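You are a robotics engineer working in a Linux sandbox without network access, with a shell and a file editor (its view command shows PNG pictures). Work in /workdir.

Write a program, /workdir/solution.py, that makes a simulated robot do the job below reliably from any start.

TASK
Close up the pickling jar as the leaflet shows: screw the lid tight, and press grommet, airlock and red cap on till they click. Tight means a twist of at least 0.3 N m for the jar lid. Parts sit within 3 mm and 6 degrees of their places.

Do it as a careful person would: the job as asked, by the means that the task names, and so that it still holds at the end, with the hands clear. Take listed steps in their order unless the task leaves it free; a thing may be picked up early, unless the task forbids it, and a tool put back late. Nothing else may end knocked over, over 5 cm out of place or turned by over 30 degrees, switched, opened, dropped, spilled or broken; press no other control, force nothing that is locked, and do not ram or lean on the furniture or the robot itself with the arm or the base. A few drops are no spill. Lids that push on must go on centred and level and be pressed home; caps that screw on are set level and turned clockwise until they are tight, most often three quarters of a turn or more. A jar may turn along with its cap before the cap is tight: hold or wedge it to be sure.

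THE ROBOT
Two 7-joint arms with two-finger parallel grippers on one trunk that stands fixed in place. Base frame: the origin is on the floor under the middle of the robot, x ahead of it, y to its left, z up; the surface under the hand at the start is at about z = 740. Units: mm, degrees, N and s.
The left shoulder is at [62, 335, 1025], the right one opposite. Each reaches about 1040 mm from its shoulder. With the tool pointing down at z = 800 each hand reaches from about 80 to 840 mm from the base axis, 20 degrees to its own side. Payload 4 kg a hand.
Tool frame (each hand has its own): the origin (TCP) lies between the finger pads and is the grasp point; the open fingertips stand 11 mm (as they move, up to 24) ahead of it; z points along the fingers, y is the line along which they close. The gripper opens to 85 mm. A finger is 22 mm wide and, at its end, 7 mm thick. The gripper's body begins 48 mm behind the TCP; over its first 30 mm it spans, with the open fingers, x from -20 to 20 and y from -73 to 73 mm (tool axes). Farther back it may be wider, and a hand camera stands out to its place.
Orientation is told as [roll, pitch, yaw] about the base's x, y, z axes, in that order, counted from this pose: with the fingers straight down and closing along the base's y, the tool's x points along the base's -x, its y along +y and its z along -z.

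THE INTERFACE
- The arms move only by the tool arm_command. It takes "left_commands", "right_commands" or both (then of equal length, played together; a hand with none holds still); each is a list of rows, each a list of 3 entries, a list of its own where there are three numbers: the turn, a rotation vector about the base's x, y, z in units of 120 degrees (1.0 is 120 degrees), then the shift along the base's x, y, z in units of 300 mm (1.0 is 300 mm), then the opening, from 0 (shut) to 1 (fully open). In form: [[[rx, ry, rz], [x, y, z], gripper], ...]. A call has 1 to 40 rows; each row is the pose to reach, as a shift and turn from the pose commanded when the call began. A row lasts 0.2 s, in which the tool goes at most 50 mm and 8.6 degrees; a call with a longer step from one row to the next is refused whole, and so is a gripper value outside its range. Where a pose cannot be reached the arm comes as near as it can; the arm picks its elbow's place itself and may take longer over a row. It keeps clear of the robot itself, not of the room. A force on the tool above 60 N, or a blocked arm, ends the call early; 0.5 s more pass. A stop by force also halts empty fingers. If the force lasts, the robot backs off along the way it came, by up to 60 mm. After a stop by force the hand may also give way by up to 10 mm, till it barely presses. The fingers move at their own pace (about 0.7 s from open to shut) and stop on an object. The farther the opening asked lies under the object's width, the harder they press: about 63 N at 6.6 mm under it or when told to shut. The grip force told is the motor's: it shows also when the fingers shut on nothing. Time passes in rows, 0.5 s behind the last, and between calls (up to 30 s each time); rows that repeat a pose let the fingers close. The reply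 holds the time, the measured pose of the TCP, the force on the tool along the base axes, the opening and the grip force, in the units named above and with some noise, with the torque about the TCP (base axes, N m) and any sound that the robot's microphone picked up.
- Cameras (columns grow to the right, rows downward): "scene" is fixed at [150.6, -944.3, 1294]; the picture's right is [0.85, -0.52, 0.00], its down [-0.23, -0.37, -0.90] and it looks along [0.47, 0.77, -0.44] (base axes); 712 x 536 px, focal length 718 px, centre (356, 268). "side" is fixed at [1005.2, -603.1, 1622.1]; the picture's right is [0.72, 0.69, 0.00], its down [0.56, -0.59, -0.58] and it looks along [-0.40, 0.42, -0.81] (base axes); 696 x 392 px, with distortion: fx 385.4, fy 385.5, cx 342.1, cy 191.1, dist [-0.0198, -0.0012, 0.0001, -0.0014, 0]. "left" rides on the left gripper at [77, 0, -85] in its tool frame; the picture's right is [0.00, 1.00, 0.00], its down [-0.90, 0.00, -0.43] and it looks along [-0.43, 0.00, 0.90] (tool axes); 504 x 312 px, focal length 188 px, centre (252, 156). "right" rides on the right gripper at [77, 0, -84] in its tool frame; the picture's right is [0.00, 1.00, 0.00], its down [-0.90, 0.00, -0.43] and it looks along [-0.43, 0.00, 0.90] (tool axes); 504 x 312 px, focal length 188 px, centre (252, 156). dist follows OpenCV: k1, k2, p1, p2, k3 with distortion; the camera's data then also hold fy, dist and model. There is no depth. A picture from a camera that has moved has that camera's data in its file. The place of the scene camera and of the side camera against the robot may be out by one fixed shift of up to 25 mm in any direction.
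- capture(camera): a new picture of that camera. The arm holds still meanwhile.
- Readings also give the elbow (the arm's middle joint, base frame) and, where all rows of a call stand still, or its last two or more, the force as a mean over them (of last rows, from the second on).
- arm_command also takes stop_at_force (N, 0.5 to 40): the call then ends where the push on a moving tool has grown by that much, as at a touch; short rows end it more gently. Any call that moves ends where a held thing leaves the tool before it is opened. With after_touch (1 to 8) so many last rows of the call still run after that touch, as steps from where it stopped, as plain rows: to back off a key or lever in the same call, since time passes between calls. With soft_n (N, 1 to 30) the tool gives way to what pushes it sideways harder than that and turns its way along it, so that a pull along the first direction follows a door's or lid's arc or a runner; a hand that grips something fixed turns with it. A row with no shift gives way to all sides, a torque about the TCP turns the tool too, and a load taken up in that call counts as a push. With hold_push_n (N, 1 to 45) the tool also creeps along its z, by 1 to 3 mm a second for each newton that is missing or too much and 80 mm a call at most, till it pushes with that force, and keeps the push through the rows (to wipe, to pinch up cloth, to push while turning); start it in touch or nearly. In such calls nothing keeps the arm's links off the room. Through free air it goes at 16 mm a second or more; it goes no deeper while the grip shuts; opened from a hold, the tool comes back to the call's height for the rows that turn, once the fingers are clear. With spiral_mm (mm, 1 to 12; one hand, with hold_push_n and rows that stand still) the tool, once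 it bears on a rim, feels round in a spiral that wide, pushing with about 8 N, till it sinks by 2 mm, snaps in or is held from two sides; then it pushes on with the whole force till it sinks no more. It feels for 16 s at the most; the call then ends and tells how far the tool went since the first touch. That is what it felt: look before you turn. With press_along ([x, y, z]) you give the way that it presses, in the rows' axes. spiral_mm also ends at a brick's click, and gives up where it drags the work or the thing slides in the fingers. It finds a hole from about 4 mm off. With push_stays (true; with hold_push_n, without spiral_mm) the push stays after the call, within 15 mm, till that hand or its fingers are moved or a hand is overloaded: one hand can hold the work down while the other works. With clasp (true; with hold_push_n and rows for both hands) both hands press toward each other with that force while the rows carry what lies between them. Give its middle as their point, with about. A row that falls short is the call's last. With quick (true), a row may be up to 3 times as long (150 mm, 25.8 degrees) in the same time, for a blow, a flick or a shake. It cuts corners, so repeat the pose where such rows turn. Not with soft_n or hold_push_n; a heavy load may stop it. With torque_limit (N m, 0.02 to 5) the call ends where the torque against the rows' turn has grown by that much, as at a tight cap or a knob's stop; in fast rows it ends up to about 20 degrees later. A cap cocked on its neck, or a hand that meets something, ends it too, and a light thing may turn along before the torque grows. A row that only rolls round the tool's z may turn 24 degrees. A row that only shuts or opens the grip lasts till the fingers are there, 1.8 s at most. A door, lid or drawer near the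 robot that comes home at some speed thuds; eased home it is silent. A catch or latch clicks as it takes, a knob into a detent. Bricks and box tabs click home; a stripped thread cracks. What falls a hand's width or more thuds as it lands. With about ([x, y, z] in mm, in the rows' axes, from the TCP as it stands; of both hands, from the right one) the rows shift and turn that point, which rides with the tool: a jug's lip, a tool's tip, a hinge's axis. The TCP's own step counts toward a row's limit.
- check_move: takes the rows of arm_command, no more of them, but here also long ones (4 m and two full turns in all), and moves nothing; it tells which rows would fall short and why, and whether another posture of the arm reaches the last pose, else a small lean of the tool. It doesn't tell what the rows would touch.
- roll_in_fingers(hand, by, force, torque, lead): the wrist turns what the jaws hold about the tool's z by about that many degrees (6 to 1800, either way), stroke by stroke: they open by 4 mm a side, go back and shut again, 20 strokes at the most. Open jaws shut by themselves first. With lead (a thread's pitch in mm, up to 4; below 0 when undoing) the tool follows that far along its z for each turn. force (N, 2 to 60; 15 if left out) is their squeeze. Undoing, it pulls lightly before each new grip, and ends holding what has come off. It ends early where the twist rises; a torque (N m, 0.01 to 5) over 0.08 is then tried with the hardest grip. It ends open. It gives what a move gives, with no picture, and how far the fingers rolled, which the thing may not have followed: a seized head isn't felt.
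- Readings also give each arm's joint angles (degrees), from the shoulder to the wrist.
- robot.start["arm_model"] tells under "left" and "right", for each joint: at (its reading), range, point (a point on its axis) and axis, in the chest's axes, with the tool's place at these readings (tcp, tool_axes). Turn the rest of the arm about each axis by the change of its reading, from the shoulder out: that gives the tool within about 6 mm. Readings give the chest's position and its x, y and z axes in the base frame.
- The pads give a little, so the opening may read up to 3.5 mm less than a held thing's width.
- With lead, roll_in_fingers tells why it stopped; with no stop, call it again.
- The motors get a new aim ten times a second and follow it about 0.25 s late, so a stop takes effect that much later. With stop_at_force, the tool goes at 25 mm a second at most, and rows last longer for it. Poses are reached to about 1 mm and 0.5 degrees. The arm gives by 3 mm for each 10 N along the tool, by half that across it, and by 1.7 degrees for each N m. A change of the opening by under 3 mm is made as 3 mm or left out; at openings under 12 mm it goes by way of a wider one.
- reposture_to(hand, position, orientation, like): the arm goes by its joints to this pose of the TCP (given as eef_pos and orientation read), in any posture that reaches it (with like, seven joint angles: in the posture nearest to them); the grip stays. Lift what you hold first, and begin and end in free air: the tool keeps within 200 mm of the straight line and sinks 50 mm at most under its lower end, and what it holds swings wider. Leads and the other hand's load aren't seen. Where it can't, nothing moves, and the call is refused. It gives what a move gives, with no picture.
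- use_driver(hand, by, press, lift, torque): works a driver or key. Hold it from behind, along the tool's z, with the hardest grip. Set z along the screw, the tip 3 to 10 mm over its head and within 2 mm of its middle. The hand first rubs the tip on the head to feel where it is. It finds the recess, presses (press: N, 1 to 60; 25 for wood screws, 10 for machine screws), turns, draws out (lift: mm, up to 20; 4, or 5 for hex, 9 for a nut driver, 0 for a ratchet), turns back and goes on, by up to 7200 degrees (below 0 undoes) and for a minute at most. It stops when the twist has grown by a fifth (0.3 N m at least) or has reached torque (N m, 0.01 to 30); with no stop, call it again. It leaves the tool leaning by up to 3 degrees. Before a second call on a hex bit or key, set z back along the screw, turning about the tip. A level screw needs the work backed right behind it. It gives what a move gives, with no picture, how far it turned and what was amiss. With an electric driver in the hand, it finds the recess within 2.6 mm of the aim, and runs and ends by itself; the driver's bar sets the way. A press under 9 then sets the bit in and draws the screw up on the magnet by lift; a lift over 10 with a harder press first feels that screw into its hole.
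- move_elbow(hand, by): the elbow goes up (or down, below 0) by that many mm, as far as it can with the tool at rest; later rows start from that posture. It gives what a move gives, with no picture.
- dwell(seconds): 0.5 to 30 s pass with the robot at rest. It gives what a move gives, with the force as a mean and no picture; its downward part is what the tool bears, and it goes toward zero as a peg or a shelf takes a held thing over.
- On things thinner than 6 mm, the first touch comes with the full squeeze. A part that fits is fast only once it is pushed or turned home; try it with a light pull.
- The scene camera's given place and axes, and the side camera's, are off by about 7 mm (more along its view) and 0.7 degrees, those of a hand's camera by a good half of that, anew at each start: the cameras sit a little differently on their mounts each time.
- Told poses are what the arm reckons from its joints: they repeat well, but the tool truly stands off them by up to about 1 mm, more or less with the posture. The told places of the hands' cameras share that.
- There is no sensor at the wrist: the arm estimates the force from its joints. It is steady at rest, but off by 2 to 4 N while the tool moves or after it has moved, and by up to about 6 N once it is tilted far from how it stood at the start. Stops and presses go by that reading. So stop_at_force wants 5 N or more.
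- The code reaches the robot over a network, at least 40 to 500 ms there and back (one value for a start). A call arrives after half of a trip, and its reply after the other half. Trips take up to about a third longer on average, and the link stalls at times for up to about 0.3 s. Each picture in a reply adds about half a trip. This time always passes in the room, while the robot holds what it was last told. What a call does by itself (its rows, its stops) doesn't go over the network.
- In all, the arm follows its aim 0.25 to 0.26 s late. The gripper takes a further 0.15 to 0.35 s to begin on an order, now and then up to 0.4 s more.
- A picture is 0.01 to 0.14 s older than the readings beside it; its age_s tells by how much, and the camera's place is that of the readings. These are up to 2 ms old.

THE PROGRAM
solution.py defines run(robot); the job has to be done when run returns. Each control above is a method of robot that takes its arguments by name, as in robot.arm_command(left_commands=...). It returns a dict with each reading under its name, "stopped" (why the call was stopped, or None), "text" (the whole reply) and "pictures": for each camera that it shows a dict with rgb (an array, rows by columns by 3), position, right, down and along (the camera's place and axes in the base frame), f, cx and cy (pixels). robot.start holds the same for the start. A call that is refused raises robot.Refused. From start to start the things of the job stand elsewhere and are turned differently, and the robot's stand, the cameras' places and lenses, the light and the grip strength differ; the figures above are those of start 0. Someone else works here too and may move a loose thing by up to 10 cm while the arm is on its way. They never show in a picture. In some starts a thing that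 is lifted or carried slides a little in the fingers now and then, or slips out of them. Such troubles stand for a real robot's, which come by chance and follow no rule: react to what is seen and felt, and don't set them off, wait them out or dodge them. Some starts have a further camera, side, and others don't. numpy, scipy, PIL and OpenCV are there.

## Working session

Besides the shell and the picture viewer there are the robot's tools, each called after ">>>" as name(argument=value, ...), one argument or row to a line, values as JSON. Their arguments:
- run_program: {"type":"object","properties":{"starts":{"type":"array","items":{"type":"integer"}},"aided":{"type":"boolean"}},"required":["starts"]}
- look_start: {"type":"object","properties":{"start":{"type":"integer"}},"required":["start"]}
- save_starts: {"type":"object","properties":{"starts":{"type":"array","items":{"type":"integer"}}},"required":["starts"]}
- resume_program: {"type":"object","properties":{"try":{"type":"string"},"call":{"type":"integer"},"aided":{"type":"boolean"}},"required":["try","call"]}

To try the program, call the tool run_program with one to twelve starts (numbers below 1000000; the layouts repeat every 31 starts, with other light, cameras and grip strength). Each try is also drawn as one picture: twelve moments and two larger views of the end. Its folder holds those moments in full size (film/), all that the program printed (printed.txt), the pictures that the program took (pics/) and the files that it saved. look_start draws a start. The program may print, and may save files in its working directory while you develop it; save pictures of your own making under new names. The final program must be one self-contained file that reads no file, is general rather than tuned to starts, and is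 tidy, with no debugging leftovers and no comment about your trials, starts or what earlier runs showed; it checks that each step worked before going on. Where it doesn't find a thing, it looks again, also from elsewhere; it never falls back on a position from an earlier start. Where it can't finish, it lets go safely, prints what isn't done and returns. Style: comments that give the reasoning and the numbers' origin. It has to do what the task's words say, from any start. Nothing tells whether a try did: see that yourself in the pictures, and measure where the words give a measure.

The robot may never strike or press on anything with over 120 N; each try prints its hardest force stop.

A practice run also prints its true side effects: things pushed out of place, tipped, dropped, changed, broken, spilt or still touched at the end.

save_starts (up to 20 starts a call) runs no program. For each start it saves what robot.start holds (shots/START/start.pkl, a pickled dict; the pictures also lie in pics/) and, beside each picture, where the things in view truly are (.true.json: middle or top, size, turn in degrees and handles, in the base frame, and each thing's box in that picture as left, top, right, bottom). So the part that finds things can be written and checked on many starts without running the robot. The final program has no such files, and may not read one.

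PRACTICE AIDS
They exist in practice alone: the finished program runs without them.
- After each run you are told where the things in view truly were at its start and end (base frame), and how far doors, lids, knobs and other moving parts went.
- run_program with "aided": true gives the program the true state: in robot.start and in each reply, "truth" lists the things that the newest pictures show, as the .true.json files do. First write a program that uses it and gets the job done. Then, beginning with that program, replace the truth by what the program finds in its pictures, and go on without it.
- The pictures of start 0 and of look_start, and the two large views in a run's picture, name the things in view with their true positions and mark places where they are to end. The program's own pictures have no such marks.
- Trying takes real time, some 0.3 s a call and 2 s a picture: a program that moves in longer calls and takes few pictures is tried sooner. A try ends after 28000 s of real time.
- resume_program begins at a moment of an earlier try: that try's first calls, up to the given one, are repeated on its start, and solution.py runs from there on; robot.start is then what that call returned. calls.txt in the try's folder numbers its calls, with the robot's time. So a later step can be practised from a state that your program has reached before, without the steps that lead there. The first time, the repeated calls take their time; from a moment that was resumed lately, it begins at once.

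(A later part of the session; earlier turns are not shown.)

```bash
cd /workdir && sed -n 1,420p src/job.py
```

```text
# ------------------------------------------------------------------ the parts

# width: the diameter taken; ask: the opening asked for; zone: where that diameter lies along the axis;
# level: how far along the axis the pads reach; slant: the most that the fingers may differ from the axis
# for the part to go onward; aside: how far off the axis the grip lies. The gasket is taken by its wall, to stay round.
Grip = namedtuple('Grip', 'width ask zone level slant aside', defaults=[0])
# seat: height of the part's middle over the jar's rim; base: what it is lined up with; slack: how far above its
# seat it may be let go; top: the grip for setting it in; under: a grip from its other end, along the reversed axis.
Part = namedtuple('Part', 'label seat base slack top under')
PARTS = {
    'weight': Part('glass weight', -12, 'neck', 4, Grip(15.5, 0, (-3, 11), -0.5, 40), Grip(49, 0, (3, 11), -1, 30)),
    'gasket': Part('gasket', -1, 'neck', 7, Grip(11, 0, (-5, 5), -2.5, 30, 23.5), Grip(9, 0, (-3, 5), -2, 30, 22)),
    'lid': Part('lid', 13, 'gasket', 4, Grip(38, 0, (2, 17), 4, 40), Grip(67, 0, (-1, 17), 3, 30)),
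    'grommet': Part('grommet', 21.5, 'lid', 6, Grip(23, 19, (1, 8.5), 0, 80), Grip(16, 12.5, (-1, 8.5), 0.5, 30)),
    'airlock': Part('airlock', 45.5, 'grommet', 5, Grip(33.5, 0, (-15, 39), -3, 110), Grip(8.4, 0, (16, 39), 22, 30)),
    'cup': Part('float cup', 58.5, 'lid', 32, Grip(21, 18, (-16, 16), 6, 100), Grip(21, 18, (-16, 16), 5, 100)),
    'cap': Part('red cap', 82.5, 'lid', 4, Grip(41, 0, (-5, 5), -3.5, 40), Grip(41, 0, (-5, 5), -3.5, 30)),
}
PUSH_FITS = ('grommet', 'airlock', 'cap')
ATTEMPTS = 6
JAR_HEIGHT = 115.0
LID_PITCH, LID_TRAVEL = 4.0, 8.0            # the lid comes down 8 mm in two turns
TABLE_EDGE = 500.0
WORK_AREA = ((480, 826), (-700, 380))       # x from the table's edge to the leaflets, y as far as the hands reach

Grasp = namedtuple('Grasp', 'cost hand grip slant side opening pose')


def grasp_pose(body, grip, slant, side, opening, floor):
    """The tool's pose for a grip, drawn back as far as the floor demands."""
    axis = body.axis if grip is PARTS[body.name].top else -body.axis
    side = unit(side - (side @ axis) * axis)
    sin, cos = np.sin(np.radians(slant)), np.cos(np.radians(slant))
    x, z = sin * axis + cos * side, sin * side - cos * axis
    axes = np.c_[x, np.cross(z, x), z]
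    closed = min(grip.width, grip.ask or grip.width)
    tip = tip_ahead(closed)
    # The pad's leading corner lies half a pad (11 mm) short of the axis from above, and 8 mm past it from the side.
    corner = body.centre + grip.level * axis + (19 * slant / 90 - 11) * side + grip.aside * axes[:, 1]
    pose = Pose(corner + 11 * x - tip * z, axes)
    if z[2] < -0.5:
        sunk = max(np.max(floor + room - placed(points, [pose])[0, :, 2])
                   for points, room in (hand_points(round(closed)), hand_points(round(opening))))
        pose = backed(pose, max(sunk, 0) / -z[2])
    return pose


def between_pads(body, grip, pose):
    """How many mm of the grip's zone, along the part's axis, the pads cover when they close at a pose."""
    axis = body.axis if grip is PARTS[body.name].top else -body.axis
    core = (body.centre + np.outer(np.arange(*grip.zone, 0.5), axis) - pose.place) @ pose.axes
    return 0.5 * np.sum((np.abs(core[:, 0]) < 10.5) & (core[:, 2] < tip_ahead(grip.ask or grip.width) - 1))


class Job:
    """What is known of the jar and its parts, and the steps that put them together."""

    def __init__(self, robot):
        self.arms = Arms(robot)
        self.mounts = {hand: np.zeros(6) for hand in SHOULDERS}
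        self.table, self.rim = 740.0, None
        self.loose = {}     # parts lying about, as last seen
        self.stack = {}     # the neck and what is on it
        self.held = {}      # hand: the part in that hand's tool frame
        self.taken = {}     # hand: the grasp it holds that part with
        self.vacated = []   # parts as they lay before they were picked from the table
        self.mistaken = []  # what looked like a part from afar, but not from near
        self.unsure = {'cup', 'cap'}    # hollow parts whose open end is checked again in the hand
        self.clicks = 0     # the count of clicks at which the part being fitted is home
        self.stations = cycle(((620, 10), (560, 25), (660, 15)))    # x and lean of each next survey

    # -------------------------------------------------------------- looking

    def look(self, hand):
        """Take a picture with a hand's camera."""
        picture = self.arms.call('capture', camera=hand)['pictures'][hand]
        hands = [(*self.arms.pose(h), self.arms.width(h)) for h in (hand, OTHER[hand])]
        view = View(picture, hands, self.mounts[hand], self.table)
        view.hiding = [*self.stack.values(), *(self.in_hand(h) for h in self.held)]
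        return view

    def in_hand(self, hand):
        """Where the held part is now. The grommet is squashed between the pads."""
        part, (place, axes) = self.held[hand], self.arms.pose(hand)
        squashed = max(1 - self.arms.width(hand) / self.taken[hand].grip.width, 0) * (part.name == 'grommet')
        return Body(part.name, place + axes @ part.centre, axes @ part.axis,
                    np.eye(3) - squashed * np.outer(axes[:, 1], axes[:, 1]))

    def hold(self, hand, body):
        """Note a part's pose in a hand. Flat pads keep a round part midway between them and parallel to them."""
        place, axes = self.arms.pose(hand)
        free = [1, bool(self.taken[hand].grip.aside), 1]
        self.held[hand] = Body(body.name, (body.centre - place) @ axes * free, body.axis @ axes * free)

    def get_ready(self):
        """Bring each arm into the posture with joint 7 mid-range, and find how its camera sits."""
        for hand, side in (('left', 1), ('right', -1)):
            self.arms.untwist(hand, [480, 300 * side, 1000])
        for hand, y in (('left', 90), ('right', -350)):
            views = []
            for shift in (0, -70, 70):
                # At this lean the fingers show against the table top.
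                self.travel(hand, Pose(np.array([640, y + shift, 985]), leaning(55, 0)))
                views.append(self.look(hand))
                self.mounts[hand], share = calibrate(views)
                if share > 0.8:
                    break

    def survey(self, x, lean):
        """Four pictures from about 320 mm above the table, which cover all that the hands can reach."""
        views = []
        self.park('left')
        for hand, stops in (('right', (-240, -460)), ('left', (-20, 200))):
            self.park(hand)
            for y in stops:
                self.travel(hand, Pose(np.array([x, y, 985]), leaning(lean, 0)))
                views.append(self.look(hand))
            self.park(hand)
        return views

    def search(self, names):
        """Survey the table till the jar and the first of these parts are found, each time from other places."""
        for _ in range(3):
            views = self.survey(*next(self.stations))
            if self.rim is None:
                self.find_jar(views)
            if self.rim is None:
                continue
            for name in names:
                body = self.loose.get(name) or self.find_part(name, views, WORK_AREA)
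                if body:
                    self.loose[name] = body
            if names[0] in self.loose:
                return
            self.mistaken = []
        raise Trouble('it is nowhere to be seen' if self.stack else 'the jar is nowhere to be seen')

    def find_part(self, name, views, area):
        """Look for a part where nothing else is, and where no closer look has shown that it is not."""
        def clearance(points):
            ruled_out = [body.distance(points) for body in self.mistaken if body.name == name]
            return np.min([self.clearance(points, name), *ruled_out], axis=0)

        return find(name, views, self.table, area, clearance)

    def find_jar(self, views):
        """Find the jar roughly by its green contents, then exactly by its neck, which gives the table's level too."""
        for spot, _ in spots('pickles', views, self.table, WORK_AREA, PATCHES['pickles'])[:1]:
            level = self.table + JAR_HEIGHT - half_height('neck')
            neck = max((Body('neck', [spot[0] + x, spot[1] + y, level]).fit(views, WIDE, loose=(8, 0.3))
                        for x, y in product((-10, 0, 10), range(-36, 37, 12))), key=lambda body: body.support)
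            if neck.support > 0.15:
                self.stack['neck'] = Body('neck', neck.centre)
                self.rim = neck.centre + half_height('neck') * UP
                self.table = self.rim[2] - JAR_HEIGHT

    def vantage(self, hand, body, views):
        """A pose from which the hand's camera sees a part about 35 degrees off the vertical, and from a new side.

        Costs are for, in turn: lacking room for the hand, things in the line of sight, a side that was seen before,
        a long way and a poor view, a straight wrist. A cup's end has to be seen to tell if it is the open one.
        """
        forward = heading(body.centre - SHOULDERS[hand])
        points, room = hand_points(FULL_OPENING)
        choices = []
        for bearing, lean, height in product(range(90, 271, 45), (10, 25, 40, 55), (180, 240)):
            way = toward(forward + bearing)
            eye, axes = body.centre + 130 * way + height * UP, leaning(lean, forward)
            pose = Pose(eye - axes @ CAMERA_PLACE, axes)
            right, down, along = CAMERA_AXES @ ((body.centre - eye) @ axes)
            in_view = abs(right) < along and -0.65 * along < down < 0.08 * along + 0.25 * abs(right)
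            if in_view and allowed(hand, pose):
                cost = 10 * max(np.max(room + 15 - self.clearance(placed(points, [pose]), body.name)), 0)
                cost += 3 * max(15 - self.clearance(np.linspace(body.centre, eye, 21)[3:], body.name).min(), 0)
                cost += sum(40 * max(way @ unit((view.place - body.centre) * [1, 1, 0]), 0) for view in views)
                cost += norm(pose.place - self.arms.pose(hand).place) / 20 + height / 6 + lean / 5
                cost += max(25 - wrist_bend(hand, pose), 0)
                cost -= 60 * abs(way @ body.axis) * (body.name == 'cup' and abs(open_end(body, views)) < 0.05)
                choices.append((cost, pose))
        if not choices:
            raise Trouble('it lies out of reach')
        return min(choices, key=lambda choice: choice[0])[1]

    def locate(self, name, hand):
        """Look at a loose part from two sides. Pictures from before somebody moved it are dropped."""
        self.park(OTHER[hand])
        if self.arms.twisted(hand):
            self.park(hand)
        self.arms.asked[hand] = FULL_OPENING
        views = []
        for _ in range(6):
            body = self.loose[name]
            self.travel(hand, self.vantage(hand, body, views))
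            view = self.look(hand)
            views.append(view)
            if not self.still_there(body, view):
                views, body = [view], self.find_part(name, [view], around(body.centre, 140))
            elif len(views) > 1:
                body = self.find_part(name, views, around(body.centre, 40))
            if not body:
                self.mistaken.append(self.loose.pop(name))
                raise Trouble('it is not where it was seen')
            self.loose[name] = body
            if len(views) > 2 or len(views) == 2 and (name != 'cup' or abs(open_end(body, views)) > 0.05):
                return views
        raise Trouble('it does not show twice in the same place')

    @staticmethod
    def still_there(body, view):
        """Whether a new picture shows the part within 5 mm, across the line of sight, of where it was."""
        again = Body(body.name, body.centre, body.axis).fit([view], (5, 4, 3, 2.5), loose=(2, 4))
        aside = norm(np.cross(again.centre - body.centre, unit(body.centre - view.place)))
        return again.support > 0.5 * body.support and aside < 5

    # -------------------------------------------------------------- moving about

    def clearance(self, points, *but):
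        """How far each point is from the bench's furniture, the jar and the loose parts, but for those named."""
        if self.rim is None:
            return points[..., 2] - self.table - JAR_HEIGHT
        foot = self.rim - JAR_HEIGHT * UP
        gaps = [outside(np.abs(points - foot - box.mean(1)) - (box[:, 1] - box[:, 0]) / 2) for box in FURNITURE]
        gaps += [body.distance(points) for body in (*self.loose.values(), *self.stack.values()) if body.name not in but]
        return np.min(gaps, axis=0)

    def route(self, hand, start, goal, load=None):
        """Rows that rise, cross and come down, drawn back toward the shoulder if that keeps them clearer."""
        points, _ = hand_points(round(max(self.arms.asked[hand], self.arms.width(hand))))
        if load:
            points = np.vstack([points, load.skin()])
        best = None
        for pull, rise in sorted(product((0, 70, 140), range(0, 281, 40)), key=lambda pair: 1.5 * pair[0] + pair[1]):
            level = min(start.place[2], goal.place[2]) + rise
            corners, poses = [], []
            for end in (start, goal):
                outward = toward(heading(end.place - SHOULDERS[hand]))
                corners.append(within_reach(hand, moved(end, max(level - end.place[2], 0) * UP - pull * outward)))
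            for first, second in zip([start, *corners], [*corners, goal]):
                # The motors run 0.25 s late, so a corner is only turned cleanly if its row is repeated.
                poses += [within_reach(hand, pose) for pose in line(hand, first, second)] + [second]
            poses = poses[:-1]
            world = placed(points, [start, *poses])
            # The board's peg, 34 high, has the table's colour and is not looked for: it is flown over everywhere.
            gaps = np.minimum(self.clearance(world), world[..., 2] - self.table - 25).min(1)
            # 20 mm of room are wanted, but near either end hardly more than there is at that end.
            gone = np.array([[norm(pose.place - end.place) for end in (start, goal)] for pose in [start, *poses]])
            wanted = np.minimum(20, (gaps[[0, -1]] - 2 + 0.25 * gone).min(1))
            lacking = max(np.max(wanted - gaps), 0)
            if best is None or lacking < best[0] - 1:
                best = lacking, poses
            if lacking == 0:
                break
        return best[1]

    def travel(self, hand, goal):
        self.arms.go(hand, self.route(hand, self.arms.pose(hand), goal, self.held.get(hand)))

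    def park(self, hand):
        """Take a hand home, and there undo any twist of its arm."""
        goal = home(hand)
        if norm(self.arms.pose(hand).place - goal.place) > 20:
            self.travel(hand, goal)
        if self.arms.twisted(hand):
            try:
                self.arms.untwist(hand, goal.place)
            except Trouble:
                # A way by the joints may hardly sink under its lower end, so there are more ways from higher up.
                self.travel(hand, moved(goal, 120 * UP))
                self.arms.untwist(hand, goal.place)

    def bearing(self, hand):
        """The azimuth along which a hand comes to the jar: from its shoulder, but well to its own side."""
        side = np.sign(SHOULDERS[hand][1])
        return -side * max(-side * heading(self.rim - SHOULDERS[hand]), 28)

    def top(self):
        return max(body.heights()[1] for body in self.stack.values())

    def hover(self, name):
        """Where a part's middle is when it hangs 10 mm over what it goes on."""
        return np.array([*self.rim[:2], self.top() + 10 + half_height(name)])

    def upright(self, hand, part, centre):
        """The pose that holds a part, given in the tool frame, upright at a place."""
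        closing = np.cross(toward(self.bearing(hand)), UP)
        own = unit(np.array([0, 1, 0]) - part.axis[1] * part.axis)
        axes = np.c_[UP, closing, np.cross(UP, closing)] @ np.array([part.axis, own, np.cross(part.axis, own)])
        return Pose(centre - axes @ part.centre, axes)

    def watch(self, hand, level):
        """Put a hand's camera 185 mm from the jar's axis, at right angles to the working hand.

        At a lean of 85 degrees it sees from 30 mm above its own level to 140 mm below; any lower than
        80 mm over the rim, and the hand would hang among the loose parts.
        """
        azimuth = -60 * np.sign(SHOULDERS[hand][1])
        axes = leaning(85, azimuth)
        eye = np.array([*self.rim[:2], max(level, self.rim[2] + 80)]) - 185 * toward(azimuth)
        self.arms.asked[hand] = FULL_OPENING
        if norm(self.arms.pose(hand).place + axes @ CAMERA_PLACE - eye) > 22:
            self.travel(hand, Pose(eye - axes @ CAMERA_PLACE, axes))

    # -------------------------------------------------------------- picking up

    def grasps(self, body, grips, hands=tuple(SHOULDERS), suits=lambda pose: True):
        """All ways to take a part, cheapest first. Costs count about a point for each mm of lacking room.

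        On the table, a grip that is up to 30 degrees too slanted is the last resort: it gets the part out of a corner.
        A loose part can be moved out of the hand's way, the jar and the furniture cannot.
        """
        part, floor, found = PARTS[body.name], self.floor_under(body), []
        on_table = not self.held and not self.on_jar(body)
        for grip in grips:
            axis = body.axis if grip is part.top else -body.axis
            steepest = np.cross(axis, np.cross(axis, UP)) if abs(axis[2]) < 0.99 else across(axis)[0]
            slants = range(10, grip.slant + 30 * on_table + 1, 10)
            for slant, roll, spare in product(slants, range(0, 360, 15), (14, 7)):
                side, opening = turn(roll * axis) @ unit(steepest), min(grip.width + spare, FULL_OPENING)
                lean = angle(np.sin(np.radians(slant)) * side - np.cos(np.radians(slant)) * axis, -UP)
                if lean > (50.5 if floor < self.table + 12 else 60) and not self.held:
                    continue
                pose = grasp_pose(body, grip, slant, side, opening, floor)
                contact, onward = between_pads(body, grip, pose), grip is part.top and slant <= grip.slant
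                costs = {hand: self.strain(hand, body, pose, onward) for hand in hands}
                if contact < 2.5 or not suits(pose) or min(costs.values()) == np.inf:
                    continue
                points, room = hand_points(round(opening))
                way_in = placed(points, [backed(pose, back) for back in (0, 20, 50)])
                lacking = max(np.max(room + 3 - self.clearance(way_in, body.name)), 0)
                if lacking and on_table and self.clearance(way_in, *self.loose).min() < 0:
                    continue
                cost = lacking + 4 * max(lacking - 3, 0) + 20 / contact + (14 - spare) / 2
                cost += (lean / 25) ** 2 * (not self.held) + (slant / 60) ** 2 + 30 * (slant > grip.slant)
                found += [Grasp(cost + costs[hand], hand, grip, slant, side, opening, pose) for hand in hands]
        return sorted((grasp for grasp in found if grasp.cost < np.inf), key=lambda grasp: grasp.cost)

    def floor_under(self, body):
        """The level that the fingers must stay above.

        A tilted part leans on a board's edge from the table. On the jar, fingers pass inside the neck
        for the weight and outside the airlock for the cap, and would land on the stack for any other part.
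        """
        floor = max(body.heights()[0] - 2.5 * (body.name == 'weight'), self.table - 1) - 0.5
        if self.on_jar(body) and body.name not in ('weight', 'cap'):
            return max(floor, self.top())
        return floor

    def strain(self, hand, body, pose, onward):
        """What it costs an arm to take a part so and, if it goes onward, to hold it over the jar."""
        poses = [pose, backed(pose, 50)]
        if onward:
            part = Body(body.name, (body.centre - pose.place) @ pose.axes, body.axis @ pose.axes)
            poses.append(self.upright(hand, part, self.hover(body.name)))
        twist = abs(lean_and_twist(hand, pose)[1])
        if twist > 172 or not all(allowed(hand, each) for each in poses):
            return np.inf
        span = max(stretch(hand, each) for each in poses)
        return max(span - 690, 0) / 10 + (twist / 70) ** 2 + max(twist - 150, 0) / 4

    def choose(self, grasps, alone=False):
        """The cheapest of the grasps that the robot agrees it can reach; alone, with the other arm out of the way."""
        tried = []
        for grasp in grasps:
            hand = grasp.hand
            if any(hand == other.hand and norm(turn_between(grasp.pose.axes, other.pose.axes)) < 14 for other in tried):
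                continue
            if alone:
                self.park(OTHER[hand])
            near = backed(grasp.pose, 50)
            if self.arms.can_follow(hand, self.route(hand, self.arms.pose(hand), near) + line(hand, near, grasp.pose)):
                return grasp
            tried.append(grasp)
            if len(tried) == 12:
                break
        raise Trouble('no grip on it can be reached')

    def go_near(self, grasp):
        self.arms.asked[grasp.hand] = grasp.opening
        self.travel(grasp.hand, backed(grasp.pose, 50))

    def take(self, body, grasp, views):
        """Go near, look once more, and close on the part. False if the fingers met something first."""
        self.go_near(grasp)
        view = self.look(grasp.hand)
        if not self.still_there(body, view):
            raise Trouble('it moved while the hand was on its way')
        body = Body(body.name, body.centre, body.axis).fit([*views, view], (3, 2.5, 2.5), loose=(3, 5)).squared()
        pose = grasp_pose(body, grasp.grip, grasp.slant, grasp.side, grasp.opening, self.floor_under(body))
        return self.close_on(body, grasp._replace(pose=pose))

    def close_on(self, body, grasp):
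        """Feel the way in and shut the fingers. False if they met something first."""
        hand, arms = grasp.hand, self.arms
        arms.straight(hand, backed(grasp.pose, 40))
        if arms.feel(hand, grasp.pose, 5) > 1:
            # A finger has come down on something, mostly a board; it will do if the pads are deep enough by then.
            arms.nudge(hand, -2 * grasp.pose.axes[:, 2])
            reached, planned = (between_pads(body, grasp.grip, pose) for pose in (arms.pose(hand), grasp.pose))
            if reached < min(planned / 2, 5):
                arms.straight(hand, backed(grasp.pose, 50))
                return False
        arms.grip(hand, grasp.grip.ask)
        self.taken[hand] = grasp
        if not self.gripping(hand):
            width = arms.width(hand)
            self.let_go(hand, 0)
            raise Trouble(f'the fingers closed to {width:.0f} mm without it')
        self.loose.pop(body.name, None)
        self.hold(hand, body)
        return True

    def gripping(self, hand):
        """Whether the fingers press on something of the right size; the pads give by up to 3.5 mm."""
        grip, width = self.taken[hand].grip, self.arms.width(hand)
        return self.arms.read(hand, 'grip_force') > 0.5 and (grip.ask or grip.width) - 4 < width < grip.width + 3

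    def check_grip(self, hand):
        if not self.gripping(hand):
```

```bash
cd /workdir && sed -n 420,903p src/job.py
```

```text
        if not self.gripping(hand):
            raise Trouble(f'the {PARTS[self.held[hand].name].label} slipped out of the fingers')

    def options(self, body, onward):
        """A part that goes onward to the jar is taken by its wrong end only if there is no other way."""
        part = PARTS[body.name]
        return onward and self.grasps(body, [part.top]) or self.grasps(body, [part.top, part.under])

    def pick_up(self, name, onward=True):
        """Take a part from the table, after moving a neighbour that a finger would land on; returns the hand."""
        rough = self.options(self.loose[name].squared(), onward)
        hand = rough[0].hand if rough else nearest_hand(self.loose[name].centre)
        views = self.locate(name, hand)
        body = self.loose[name].squared()
        grasps = sorted(self.options(body, onward), key=lambda grasp: grasp.cost + 2 * (grasp.hand != hand))
        for _ in range(4):
            grasp = self.choose(grasps, alone=True)
            fingers = placed(hand_points(round(grasp.opening))[0], [grasp.pose])
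            for other in self.loose.values():
                if onward and other.name != name and other.distance(fingers).min() < -1:
                    self.put_down(self.pick_up(other.name, onward=False))
                    raise Trouble(f'the {PARTS[other.name].label} had to be moved first')
            if self.take(body, grasp, views):
                self.vacated.append(body)
                return grasp.hand
            # A board's edge or the peg is under a finger: come in another way, best turned by 30 degrees.
            closing = grasp.pose.axes[:, 1]
            grasps = sorted((other._replace(cost=other.cost + 15 * (abs(other.pose.axes[:, 1] @ closing) > 0.87))
                             for other in grasps if norm(turn_between(other.pose.axes, grasp.pose.axes)) > 8),
                            key=lambda other: other.cost)
        raise Trouble('something is in the way of the fingers')

    def lift_off(self, body):
        """Take a part that sits wrongly on the jar; returns the hand."""
        hand = nearest_hand(self.rim)
        self.come_over(hand, body.heights()[1] + 10, 50)
        grasp = self.choose(self.grasps(body, [PARTS[body.name].top], [hand]))
        if not self.take(body, grasp, [self.look(OTHER[hand])]):
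            raise Trouble('the fingers do not get round it')
        self.draw_up(hand)
        return hand

    def draw_up(self, hand):
        """Lift the held part clear of the jar. One that holds fast is let go, or it would take the jar along."""
        body = self.in_hand(hand)
        rise = max(self.hover(body.name)[2] - body.centre[2], 5)
        if self.arms.feel(hand, moved(self.arms.pose(hand), rise * UP), 2.5) > 3:
            self.let_go(hand)
            raise Trouble('it sticks')

    def put_down(self, hand):
        """Lay the held part in a free place short of the jar; a tall one on its side if the fingers are steeper so."""
        part = self.held[hand]
        tall = part.name in ('grommet', 'airlock', 'cup')
        lean = (np.degrees(np.arctan2(part.axis[0], -part.axis[2])) + 35) % (90 if tall else 180) - 35
        points, _ = hand_points(FULL_OPENING)
        # Where a wide part has lain flat there is surely no board's edge and no peg; elsewhere there may be.
        places = [(body.centre, 15 - body.solids[0][2] / 2 * (abs(body.axis[2]) == 1))
                  for body in self.vacated if body.centre[0] < self.rim[0]]
        places += [(np.array([x, y, self.table]), 20) for x, y in product((570, 630), range(-420, 241, 60))]
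        choices = []
        for spot, doubt in places:
            axes = leaning(lean, heading(spot - SHOULDERS[hand]))
            body = Body(part.name, spot, axes @ part.axis)
            pose = Pose(spot + (self.table - 1 - body.heights()[0]) * UP - axes @ part.centre, axes)
            needed = np.vstack([body.skin(), *placed(points, [pose])])
            room = min(self.clearance(needed).min(), spot[0] - TABLE_EDGE, 30)
            way = norm(pose.place - self.arms.pose(hand).place)
            choices.append((100 * (not allowed(hand, moved(pose, 40 * UP))) + doubt - room + way / 100, pose))
        pose = min(choices, key=lambda choice: choice[0])[1]
        self.park(OTHER[hand])
        self.travel(hand, moved(pose, 40 * UP))
        self.check_grip(hand)
        self.arms.feel(hand, pose, 4)
        self.loose[part.name] = self.in_hand(hand)
        self.let_go(hand)

    def empty_hands(self):
        """Lay down whatever a hand still holds, and open one that has lost its part."""
        for hand in list(self.held):
            if self.gripping(hand):
                self.put_down(hand)
            else:
                self.let_go(hand)

    def hand_over(self, giver):
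        """Turn a part over: the other hand takes it from the far end, with its fingers across the giver's."""
        arms, taker, part = self.arms, OTHER[giver], PARTS[self.held[giver].name]
        # The hands face each other, both tipped up by half the giver's slant, with their wrists 230 mm over the table.
        onward, tipped = -90 * np.sign(SHOULDERS[giver][1]), self.taken[giver].slant / 2
        meeting = np.array([590, 0, self.table + 230 + WRIST_TO_TCP * np.sin(np.radians(tipped))])
        axes = leaning(90 + tipped, onward)
        self.travel(giver, Pose(meeting - axes @ self.held[giver].centre, axes))
        # From straight ahead the part is lost against the black hand; from above it shows against the table.
        arms.asked[taker] = FULL_OPENING
        self.travel(taker, Pose(meeting + 75 * toward(onward) + 35 * UP, leaning(40, onward + 180)))
        self.refit(giver, [self.look(giver), self.look(taker)])
        body, closing = self.in_hand(giver), arms.pose(giver).axes[:, 1]
        grip = part.top if body.axis @ toward(onward) > 0 else part.under
        crosswise = self.grasps(body, [grip], [taker], lambda pose: abs(pose.axes[:, 1] @ closing) < 0.15)
        grasp = self.choose(crosswise)
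        self.go_near(grasp)
        if not self.close_on(body, grasp):
            raise Trouble('the hands touched while passing it')
        self.let_go(giver, 0)
        self.park(giver)
        return taker

    def refit(self, hand, views):
        """Measure the held part anew, since it can slide and turn between the pads, or be the wrong way round.

        A guess has to explain the edges the better, the more it differs from what was known.
        """
        self.check_grip(hand)
        old, (x, y, z) = self.in_hand(hand), self.arms.pose(hand).axes.T
        changes = [(0, 0), (0, 15), (0, -15), (7 * x, 0), (-7 * x, 0), (7 * z, 0), (-7 * z, 0)]
        if old.name != 'grommet':       # its ends differ so much that the grip has told which one it holds
            changes.append((0, 180))
        guesses = [Body(old.name, old.centre + shift, turn(tilt * y) @ old.axis, old.squash) for shift, tilt in changes]

        def merit(body):
            return body.support - 0.008 * norm(body.centre - old.centre) - min(0.003 * angle(body.axis, old.axis), 0.1)

        body = max((guess.fit(views, WIDE, loose=(4, 6)) for guess in guesses), key=merit)
        if body.name in self.unsure and open_end(body, views) < -0.1:
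            body.axis = -body.axis
            if body.name == 'cap':      # the hand's shadow can pass for its hollow: the next look on the table decides
                self.unsure.remove('cap')
        if body.support < 0.05:
            raise Trouble('it does not show where the fingers took it')
        if body.support > 0.15:
            self.hold(hand, body)

    def let_go(self, hand, lift=0.5):
        """Open a little and draw back along the fingers, which are beside the part all the way."""
        width = self.taken[hand].grip.width
        self.arms.grip(hand, width + np.clip(width / 2, 5, 12))
        self.held.pop(hand, None)
        here = self.arms.pose(hand)
        self.arms.straight(hand, within_reach(hand, moved(here, 55 * unit(lift * UP - here.axes[:, 2]))), 14)

    # -------------------------------------------------------------- setting in

    def line_up(self, name, own, side):
        """Measure the jar's axis in the working hand's pictures, and shift the watcher's to agree.

        Each arm is off by about a millimetre, so only what one camera sees of both things counts.
        """
        base, reaches = self.stack[name], (4, 3, 2.5, 2.5)
        near = Body(name, base.centre).fit(own, reaches, loose=(1.0, 0.2))
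        both = Body(name, near.centre).fit([*own, side], reaches, loose=(1.0, 0.2))
        shift = np.r_[near.centre[:2], both.centre[2]] - base.centre if near.support > 0.25 else 0
        self.rim = self.rim + shift
        for body in self.stack.values():
            body.centre = body.centre + shift
        far = Body(name, base.centre).fit([side], reaches, loose=(0.7, 0.2))
        side.place = side.place + (base.centre - far.centre) * (far.support > 0.2)

    def aim(self, name, hand):
        """Measure the held part and what it goes on with both cameras, and bring it over that.

        From a little short of the jar, a hand that points down sees past the part; one that lies level
        sees under it from over the jar. There the weight is lost against the neck, which is of the same glass.
        """
        own, short = [], 15 * UP - 45 * toward(self.bearing(hand))
        for offset in (short, 0, 0, 0)[:1 if name == 'weight' else None]:
            self.travel(hand, within_reach(hand, self.upright(hand, self.held[hand], self.hover(name) + offset)))
            self.watch(OTHER[hand], self.hover(name)[2] + half_height(name) + 5)
            views = [self.look(hand), self.look(OTHER[hand])]
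            own = own[:1] + views[:1]
            self.line_up(PARTS[name].base, own, views[1])
            self.refit(hand, views)
            body = self.in_hand(hand)
            if body.axis[2] < 0:
                raise Trouble('it is the wrong way up')
            if norm(body.centre - self.hover(name)) < 3 and angle(body.axis, UP) < 4:
                return
        self.travel(hand, self.upright(hand, self.held[hand], self.hover(name)))

    def set_in(self, name, hand):
        """Lower the held part till it bears. If that is too soon, aim anew, and then try a little to each side."""
        arms, part = self.arms, PARTS[name]
        for aside in ((0, 0, 0), (0, 0, 0), (1.2, 0, 0), (-1.2, 0, 0), (0, 1.2, 0), (0, -1.2, 0)):
            self.aim(name, hand)
            above = self.upright(hand, self.held[hand], self.hover(name) - 5 * UP + aside)
            for _ in range(2):
                arms.straight(hand, above)
            arms.feel(hand, self.upright(hand, self.held[hand], self.rim + (part.seat - 1.5) * UP + aside), 2.5)
            self.check_grip(hand)
            if arms.clicks >= self.clicks or self.in_hand(hand).centre[2] - self.rim[2] - part.seat < part.slack:
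                return
            self.draw_up(hand)
        raise Trouble('it does not go in')

    def come_over(self, hand, level, opening, twist=0):
        """Bring the fingertips 25 mm over a level on the jar's axis, with the other hand watching.

        Returns the pose at that level, which is as upright as the arm can be.
        """
        watcher = OTHER[hand]
        if norm((self.arms.pose(watcher).place - self.rim)[:2]) < 80:
            self.park(watcher)
        if self.arms.twisted(hand):
            self.park(hand)
        self.arms.asked[hand] = opening
        for lean in range(0, 40, 3):
            axes = leaning(lean, heading(self.rim - SHOULDERS[hand])) @ turn(-twist * UP)
            pose = Pose(np.array([*self.rim[:2], level]) - tip_ahead(opening) * axes[:, 2], axes)
            if stretch(hand, moved(pose, 25 * UP)) < REACH:
                break
        self.travel(hand, moved(pose, 25 * UP))
        self.watch(watcher, level + 10)
        return pose

    def press(self, hand, clicks):
        """Push down 3 mm (3 to 4 N) at a time till the count of clicks is reached, then take the load off.

        The arm twists and drifts sideways under load, which would pry the fit, so each step undoes that.
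        """
        arms = self.arms
        arms.nudge(hand)
        axes, rest = arms.pose(hand).axes, arms.read(hand, 'contact_force')
        shift, twist = np.zeros(3), np.zeros(3)
        for _ in range(25):
            push = arms.read(hand, 'contact_force') - rest
            if arms.clicks >= clicks or push[2] > 47:       # push fits take 45 N at most; at 60 the robot stops
                break
            step, undo = np.r_[0.2 * push[:2], -3], 0.5 * turn_between(arms.pose(hand).axes, axes)
            if arms.nudge(hand, step, undo):
                return
            shift, twist = shift + step, twist + undo
        arms.nudge(hand, -shift, -twist)

    def press_on(self, name, clicks):
        """Press the top part home with the fingertips: shut, or spread on the open airlock's rim.

        A part that is still gripped cannot follow the jerk of the click, and may pop out again.
        """
        hand = nearest_hand(self.rim)
        pose = self.come_over(hand, self.stack[name].heights()[1], 20 if name == 'airlock' else 0)
        self.arms.feel(hand, moved(pose, -3 * UP), 3)
        self.press(hand, clicks)
        self.arms.straight(hand, within_reach(hand, moved(pose, 30 * UP)))
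        self.arms.grip(hand, 50)

    def turn_lid(self, sense, strokes):
        """Turn the lid clockwise (sense 1) or back (-1), following its thread; returns the strokes it took.

        A stroke is 265 degrees, which joint 7 can do with 40 to spare at either end. Clockwise it ends when tight.
        That stop comes late, so the lid is run down by its narrow boss, where the fingers slide and spare the thread.
        A weak grip may slide before the stop, so from the fourth stroke, past the thread's end, the twist is tried.
        """
        arms, hand, grip = self.arms, nearest_hand(self.rim), PARTS['lid'].top
        spread = grip.width + 14
        pose = self.come_over(hand, self.stack['lid'].heights()[1] + 3, spread, 135 * sense)
        lid, _ = self.inspect('lid', hand, -LID_TRAVEL, PARTS['lid'].slack)
        if lid.support < 0.2:
            raise Trouble('it does not show on the jar')
        self.stack['lid'] = Body('lid', [*self.rim[:2], lid.centre[2]])
        pose = Pose(lid.centre + (grip.level + 1) * UP - tip_ahead(grip.width) * pose.axes[:, 2], pose.axes)
        try:
            for stroke in range(1, strokes + 1):
                self.grip_lid(hand, pose)
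                # Only a pure roll may exceed 8.6 degrees, and the first row also undoes any tilt from gripping.
                rows = [Pose(pose.place - LID_PITCH * degrees / 360 * UP, turn(-degrees * UP) @ pose.axes)
                        for degrees in sense * np.arange(5, 266, 10)]
                if sense < 0:
                    arms.follow(hand, rows)
                elif (arms.follow(hand, rows, torque_limit=0.35) or stroke > 3) and self.tighten(hand):
                    return stroke
                arms.grip(hand, spread)
                here = arms.pose(hand)
                gone = (sense * (heading(pose.axes[:, 0]) - heading(here.axes[:, 0])) + 45) % 360 - 45
                arms.go(hand, [Pose(here.place, here.axes @ turn(-degrees * UP))
                               for degrees in sense * np.linspace(0, gone, 15)[1:]])
                pose = moved(pose, (here.place[2] - pose.place[2]) * UP)
            if sense > 0:
                raise Trouble('it does not get tight')
            return strokes
        finally:
            arms.grip(hand, FULL_OPENING)
            arms.straight(hand, moved(arms.pose(hand), 35 * UP))

    def grip_lid(self, hand, pose):
        """Feel down round the lid on the jar and shut the fingers; returns the twist that is read without load."""
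        if self.arms.feel(hand, pose, 5) > 3:
            raise Trouble('the fingers do not get round the lid')
        idle = self.arms.read(hand, 'torque')[2]
        self.arms.grip(hand, 0)
        return (idle + self.arms.read(hand, 'torque')[2]) / 2

    def tighten(self, hand):
        """Turn on by degrees till the twist at rest reads 0.6 N m twice: the task's 0.3, and the reading's error.

        For this the lid is taken by its skirt, 20 mm farther down, where even a weak grip has the leverage.
        25 degrees take up the jar's play in its holder and the arm's give; a lid that turns so far is not tight yet.
        """
        arms = self.arms
        arms.grip(hand, FULL_OPENING)
        boss = arms.pose(hand)
        idle, twists = self.grip_lid(hand, moved(boss, -20 * UP)), [0.0, 0.0]
        while min(twists[-2:]) < 0.6 and len(twists) < 38:
            arms.nudge(hand, twist=-0.7 * (twists[-1] < 0.6) * UP)
            twists.append(arms.read(hand, 'torque')[2] - idle)
        arms.nudge(hand, twist=1.7 * max(twists[-1], 0) * UP)       # the arm is wound up by 1.7 degrees per N m
        arms.grip(hand, FULL_OPENING)
        arms.straight(hand, boss)
        return min(twists[-2:]) >= 0.6

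    # -------------------------------------------------------------- checking

    def inspect(self, name, hand, low, high):
        """The part as both cameras see it, and whether it is level on the jar's axis, so far over its seat."""
        seat = Body(name, self.rim + PARTS[name].seat * UP)
        views = [self.look(hand), self.look(OTHER[hand])]
        if name not in ('gasket', 'lid'):       # these hide what the pictures could be lined up by
            self.line_up('lid' if 'lid' in self.stack else 'neck', views[:1], views[1])
        in_glass = name in ('weight', 'cup')
        for view in views:
            # What the part sits on may be placed a little too high, and must not hide it for that.
            view.hiding = [Body(below.name, below.centre - 3 * UP) for below in self.stack.values() if not in_glass]
        guesses = [Body(name, seat.centre + rise * UP) for rise in np.arange(low, high + 20, 5)]
        body = max((guess.fit(views, WIDE, loose=(4, 6)) for guess in guesses),
                   key=lambda body: body.support - 0.005 * norm(body.centre - seat.centre))
        off, (_, top, radius) = body.centre - seat.centre, seat.solids[0]
        if in_glass and body.support < (0.45 if name == 'weight' else 0.35):
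            # Through glass its edges hardly show, and the neck's pass for the weight's. But its colour shows.
            uv, _ = views[0].project(seat.centre + top * UP + 0.5 * radius * circle(UP, 16))
            return seat, views[0].sample(views[0].likeness(name), uv).mean() > 0.5
        # The fit's tilt is good to about 2 mm at the rim, which on the grommet is more than 6 degrees.
        level = angle(body.axis, UP) < max(6, 130 / max(radius, half_height(name)))
        return body, body.support > 0.1 and level and norm(off[:2]) < 5 and low - 6 < off[2] < high + 3

    def check_set(self, name, hand):
        """Add a part that was let go to the stack. If it shows on the jar but sits wrongly, it is loose again."""
        self.stack.pop(name, None)
        body, seated = self.inspect(name, hand, 0, PARTS[name].slack * (name in (*PUSH_FITS, 'lid')))
        if seated:
            self.stack[name] = Body(name, [*self.rim[:2], body.centre[2]])
        elif body.support > 0.3:
            self.loose[name] = body
            raise Trouble('it sits askew')
        else:
            raise Trouble('it does not show on the jar')

    def on_jar(self, body):
        return body.centre[2] > self.rim[2] - 20 and norm((body.centre - self.rim)[:2]) < 30

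    def retrieve(self, name):
        """Find a part that was lost, on the jar or else on the table."""
        hand = nearest_hand(self.rim)
        self.come_over(hand, self.hover(name)[2] + half_height(name), 50)
        with suppress(Trouble):
            self.check_set(name, hand)
        if name not in self.stack and name not in self.loose:
            self.search([name])

    # -------------------------------------------------------------- the steps

    def put_on(self, name):
        """Fetch a part, turn it over if need be, set it on the jar and see that it sits there."""
        hand = self.lift_off(self.loose.pop(name)) if self.on_jar(self.loose[name]) else self.pick_up(name)
        if self.taken[hand].slant > self.taken[hand].grip.slant:
            raise Trouble('it has to be laid down where it can be taken better')
        if self.taken[hand].grip is PARTS[name].under:
            hand = self.hand_over(hand)
        self.clicks = self.arms.clicks + 1
        self.set_in(name, hand)
        self.let_go(hand)
        if name == 'cup':
            self.come_over(hand, self.stack['airlock'].heights()[1] + 10, 50)
        self.check_set(name, hand)

    def screw_down(self):
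        """A lid that binds before it is down and level is cross-threaded, and is taken back off its thread.

        The thread has two turns, so a lid that ran freely into its third stroke is given 2 mm more of doubt.
        """
        hand, strokes = nearest_hand(self.rim), self.turn_lid(1, 8)
        lid, seated = self.inspect('lid', hand, -LID_TRAVEL, -LID_TRAVEL + 2 * (strokes >= 3))
        if not seated:
            self.turn_lid(-1, min(strokes, 3))
            self.check_set('lid', hand)
            raise Trouble('it bound before it was down')
        self.stack['lid'] = Body('lid', [*self.rim[:2], lid.centre[2]])
        self.rim[2] = lid.centre[2] + LID_TRAVEL - PARTS['lid'].seat

    def cup_offset(self, hand):
        """How far aside the cup hangs. One picture from above tells that to half a mm, since its level is known."""
        self.come_over(hand, self.stack['airlock'].heights()[1] + 10, 50)
        own = self.look(hand)
        self.line_up('lid', [own], self.look(OTHER[hand]))
        own.hiding, seat = [], self.rim + PARTS['cup'].seat * UP
        cup = Body('cup', seat).fit([own], WIDE, loose=(4, 0.5))
        off, sight = cup.centre - seat, cup.centre + half_height('cup') * UP - own.place
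        return (off - off[2] / sight[2] * sight) * (cup.support > 0.2)

    def centre_cup(self):
        """The cup hangs on the airlock's pipe as it fell; a fingertip on its top slides it onto the axis.

        It may stay 1.5 mm off, half of what the task allows, which leaves the other half for the picture's error.
        One finger fits into the airlock, with 4 mm of play either way along the closing line. It slides on the cup
        as much as the cup does on the pipe, so the stroke is twice the offset.
        """
        arms, hand = self.arms, nearest_hand(self.rim)
        off = self.cup_offset(hand)
        for _ in range(5):
            if norm(off) < 1.5:
                return
            top = self.rim[2] + PARTS['cup'].seat + half_height('cup')
            pose = self.come_over(hand, top, 50, (heading(off) - heading(self.rim - SHOULDERS[hand])) % 180 - 90)
            half = min(norm(off), 3) * unit(off)
            pose = moved(pose, (50 + 7.5) / 2 * pose.axes[:, 1] + half)
            arms.straight(hand, moved(pose, 15 * UP))
            if arms.feel(hand, moved(pose, -4 * UP), 2.5) < 4:
                arms.nudge(hand, -2 * half)
            arms.nudge(hand, 20 * UP)
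            off = self.cup_offset(hand)
        if norm(off) > 3:
            print(f'The float cup stays {norm(off):.1f} mm off its place.')

    def click_home(self, name):
        """Press a part that has not clicked as it was set in. One that still does not has to be set in anew."""
        if self.arms.clicks < self.clicks:
            self.press_on(name, self.clicks)
        if self.arms.clicks < self.clicks:
            self.check_set(name, nearest_hand(self.rim))
            self.loose[name] = self.stack.pop(name)
            raise Trouble('it does not click')
        self.stack[name] = Body(name, self.rim + PARTS[name].seat * UP)

    def assemble(self, name):
        """Do one step of the leaflet, going on from wherever a mishap leaves the part."""
        for _ in range(ATTEMPTS):
            try:
                self.empty_hands()
                if name not in self.stack and name not in self.loose:
                    self.retrieve(name)
                if name not in self.stack:
                    self.put_on(name)
                if name == 'lid':
                    self.screw_down()
                elif name == 'cup':
                    self.centre_cup()
                elif name in PUSH_FITS:
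                    self.click_home(name)
                return True
            except Trouble as trouble:
                print(f'{PARTS[name].label}: {trouble}')
        return False

    def stand_clear(self):
        """Let go of everything, if need be by feeling straight down for the table, and take the hands away."""
        with suppress(Trouble):
            self.empty_hands()
        for hand in SHOULDERS:
            with suppress(Trouble):
                if hand in self.held:
                    here = self.arms.pose(hand)
                    self.arms.feel(hand, moved(here, (self.table - here.place[2]) * UP), 5)
                    self.let_go(hand)
                self.park(hand)


def nearest_hand(place):
    return min(SHOULDERS, key=lambda hand: norm(SHOULDERS[hand] - place))


def around(centre, radius):
    return [(c - radius, c + radius) for c in centre[:2]]


def run(robot):
    """Do the leaflet's steps in order, stopping at one that cannot be done, since the later ones would bury it."""
    job, steps = Job(robot), list(PARTS)
    try:
        job.get_ready()
        job.search(steps)
        while steps and job.assemble(steps[0]):
            steps.pop(0)
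    except Trouble as trouble:
        print(trouble)
    job.stand_clear()
    print('Not done: ' + ', '.join(PARTS[name].label for name in steps) if steps else 'The jar is closed up.')
```

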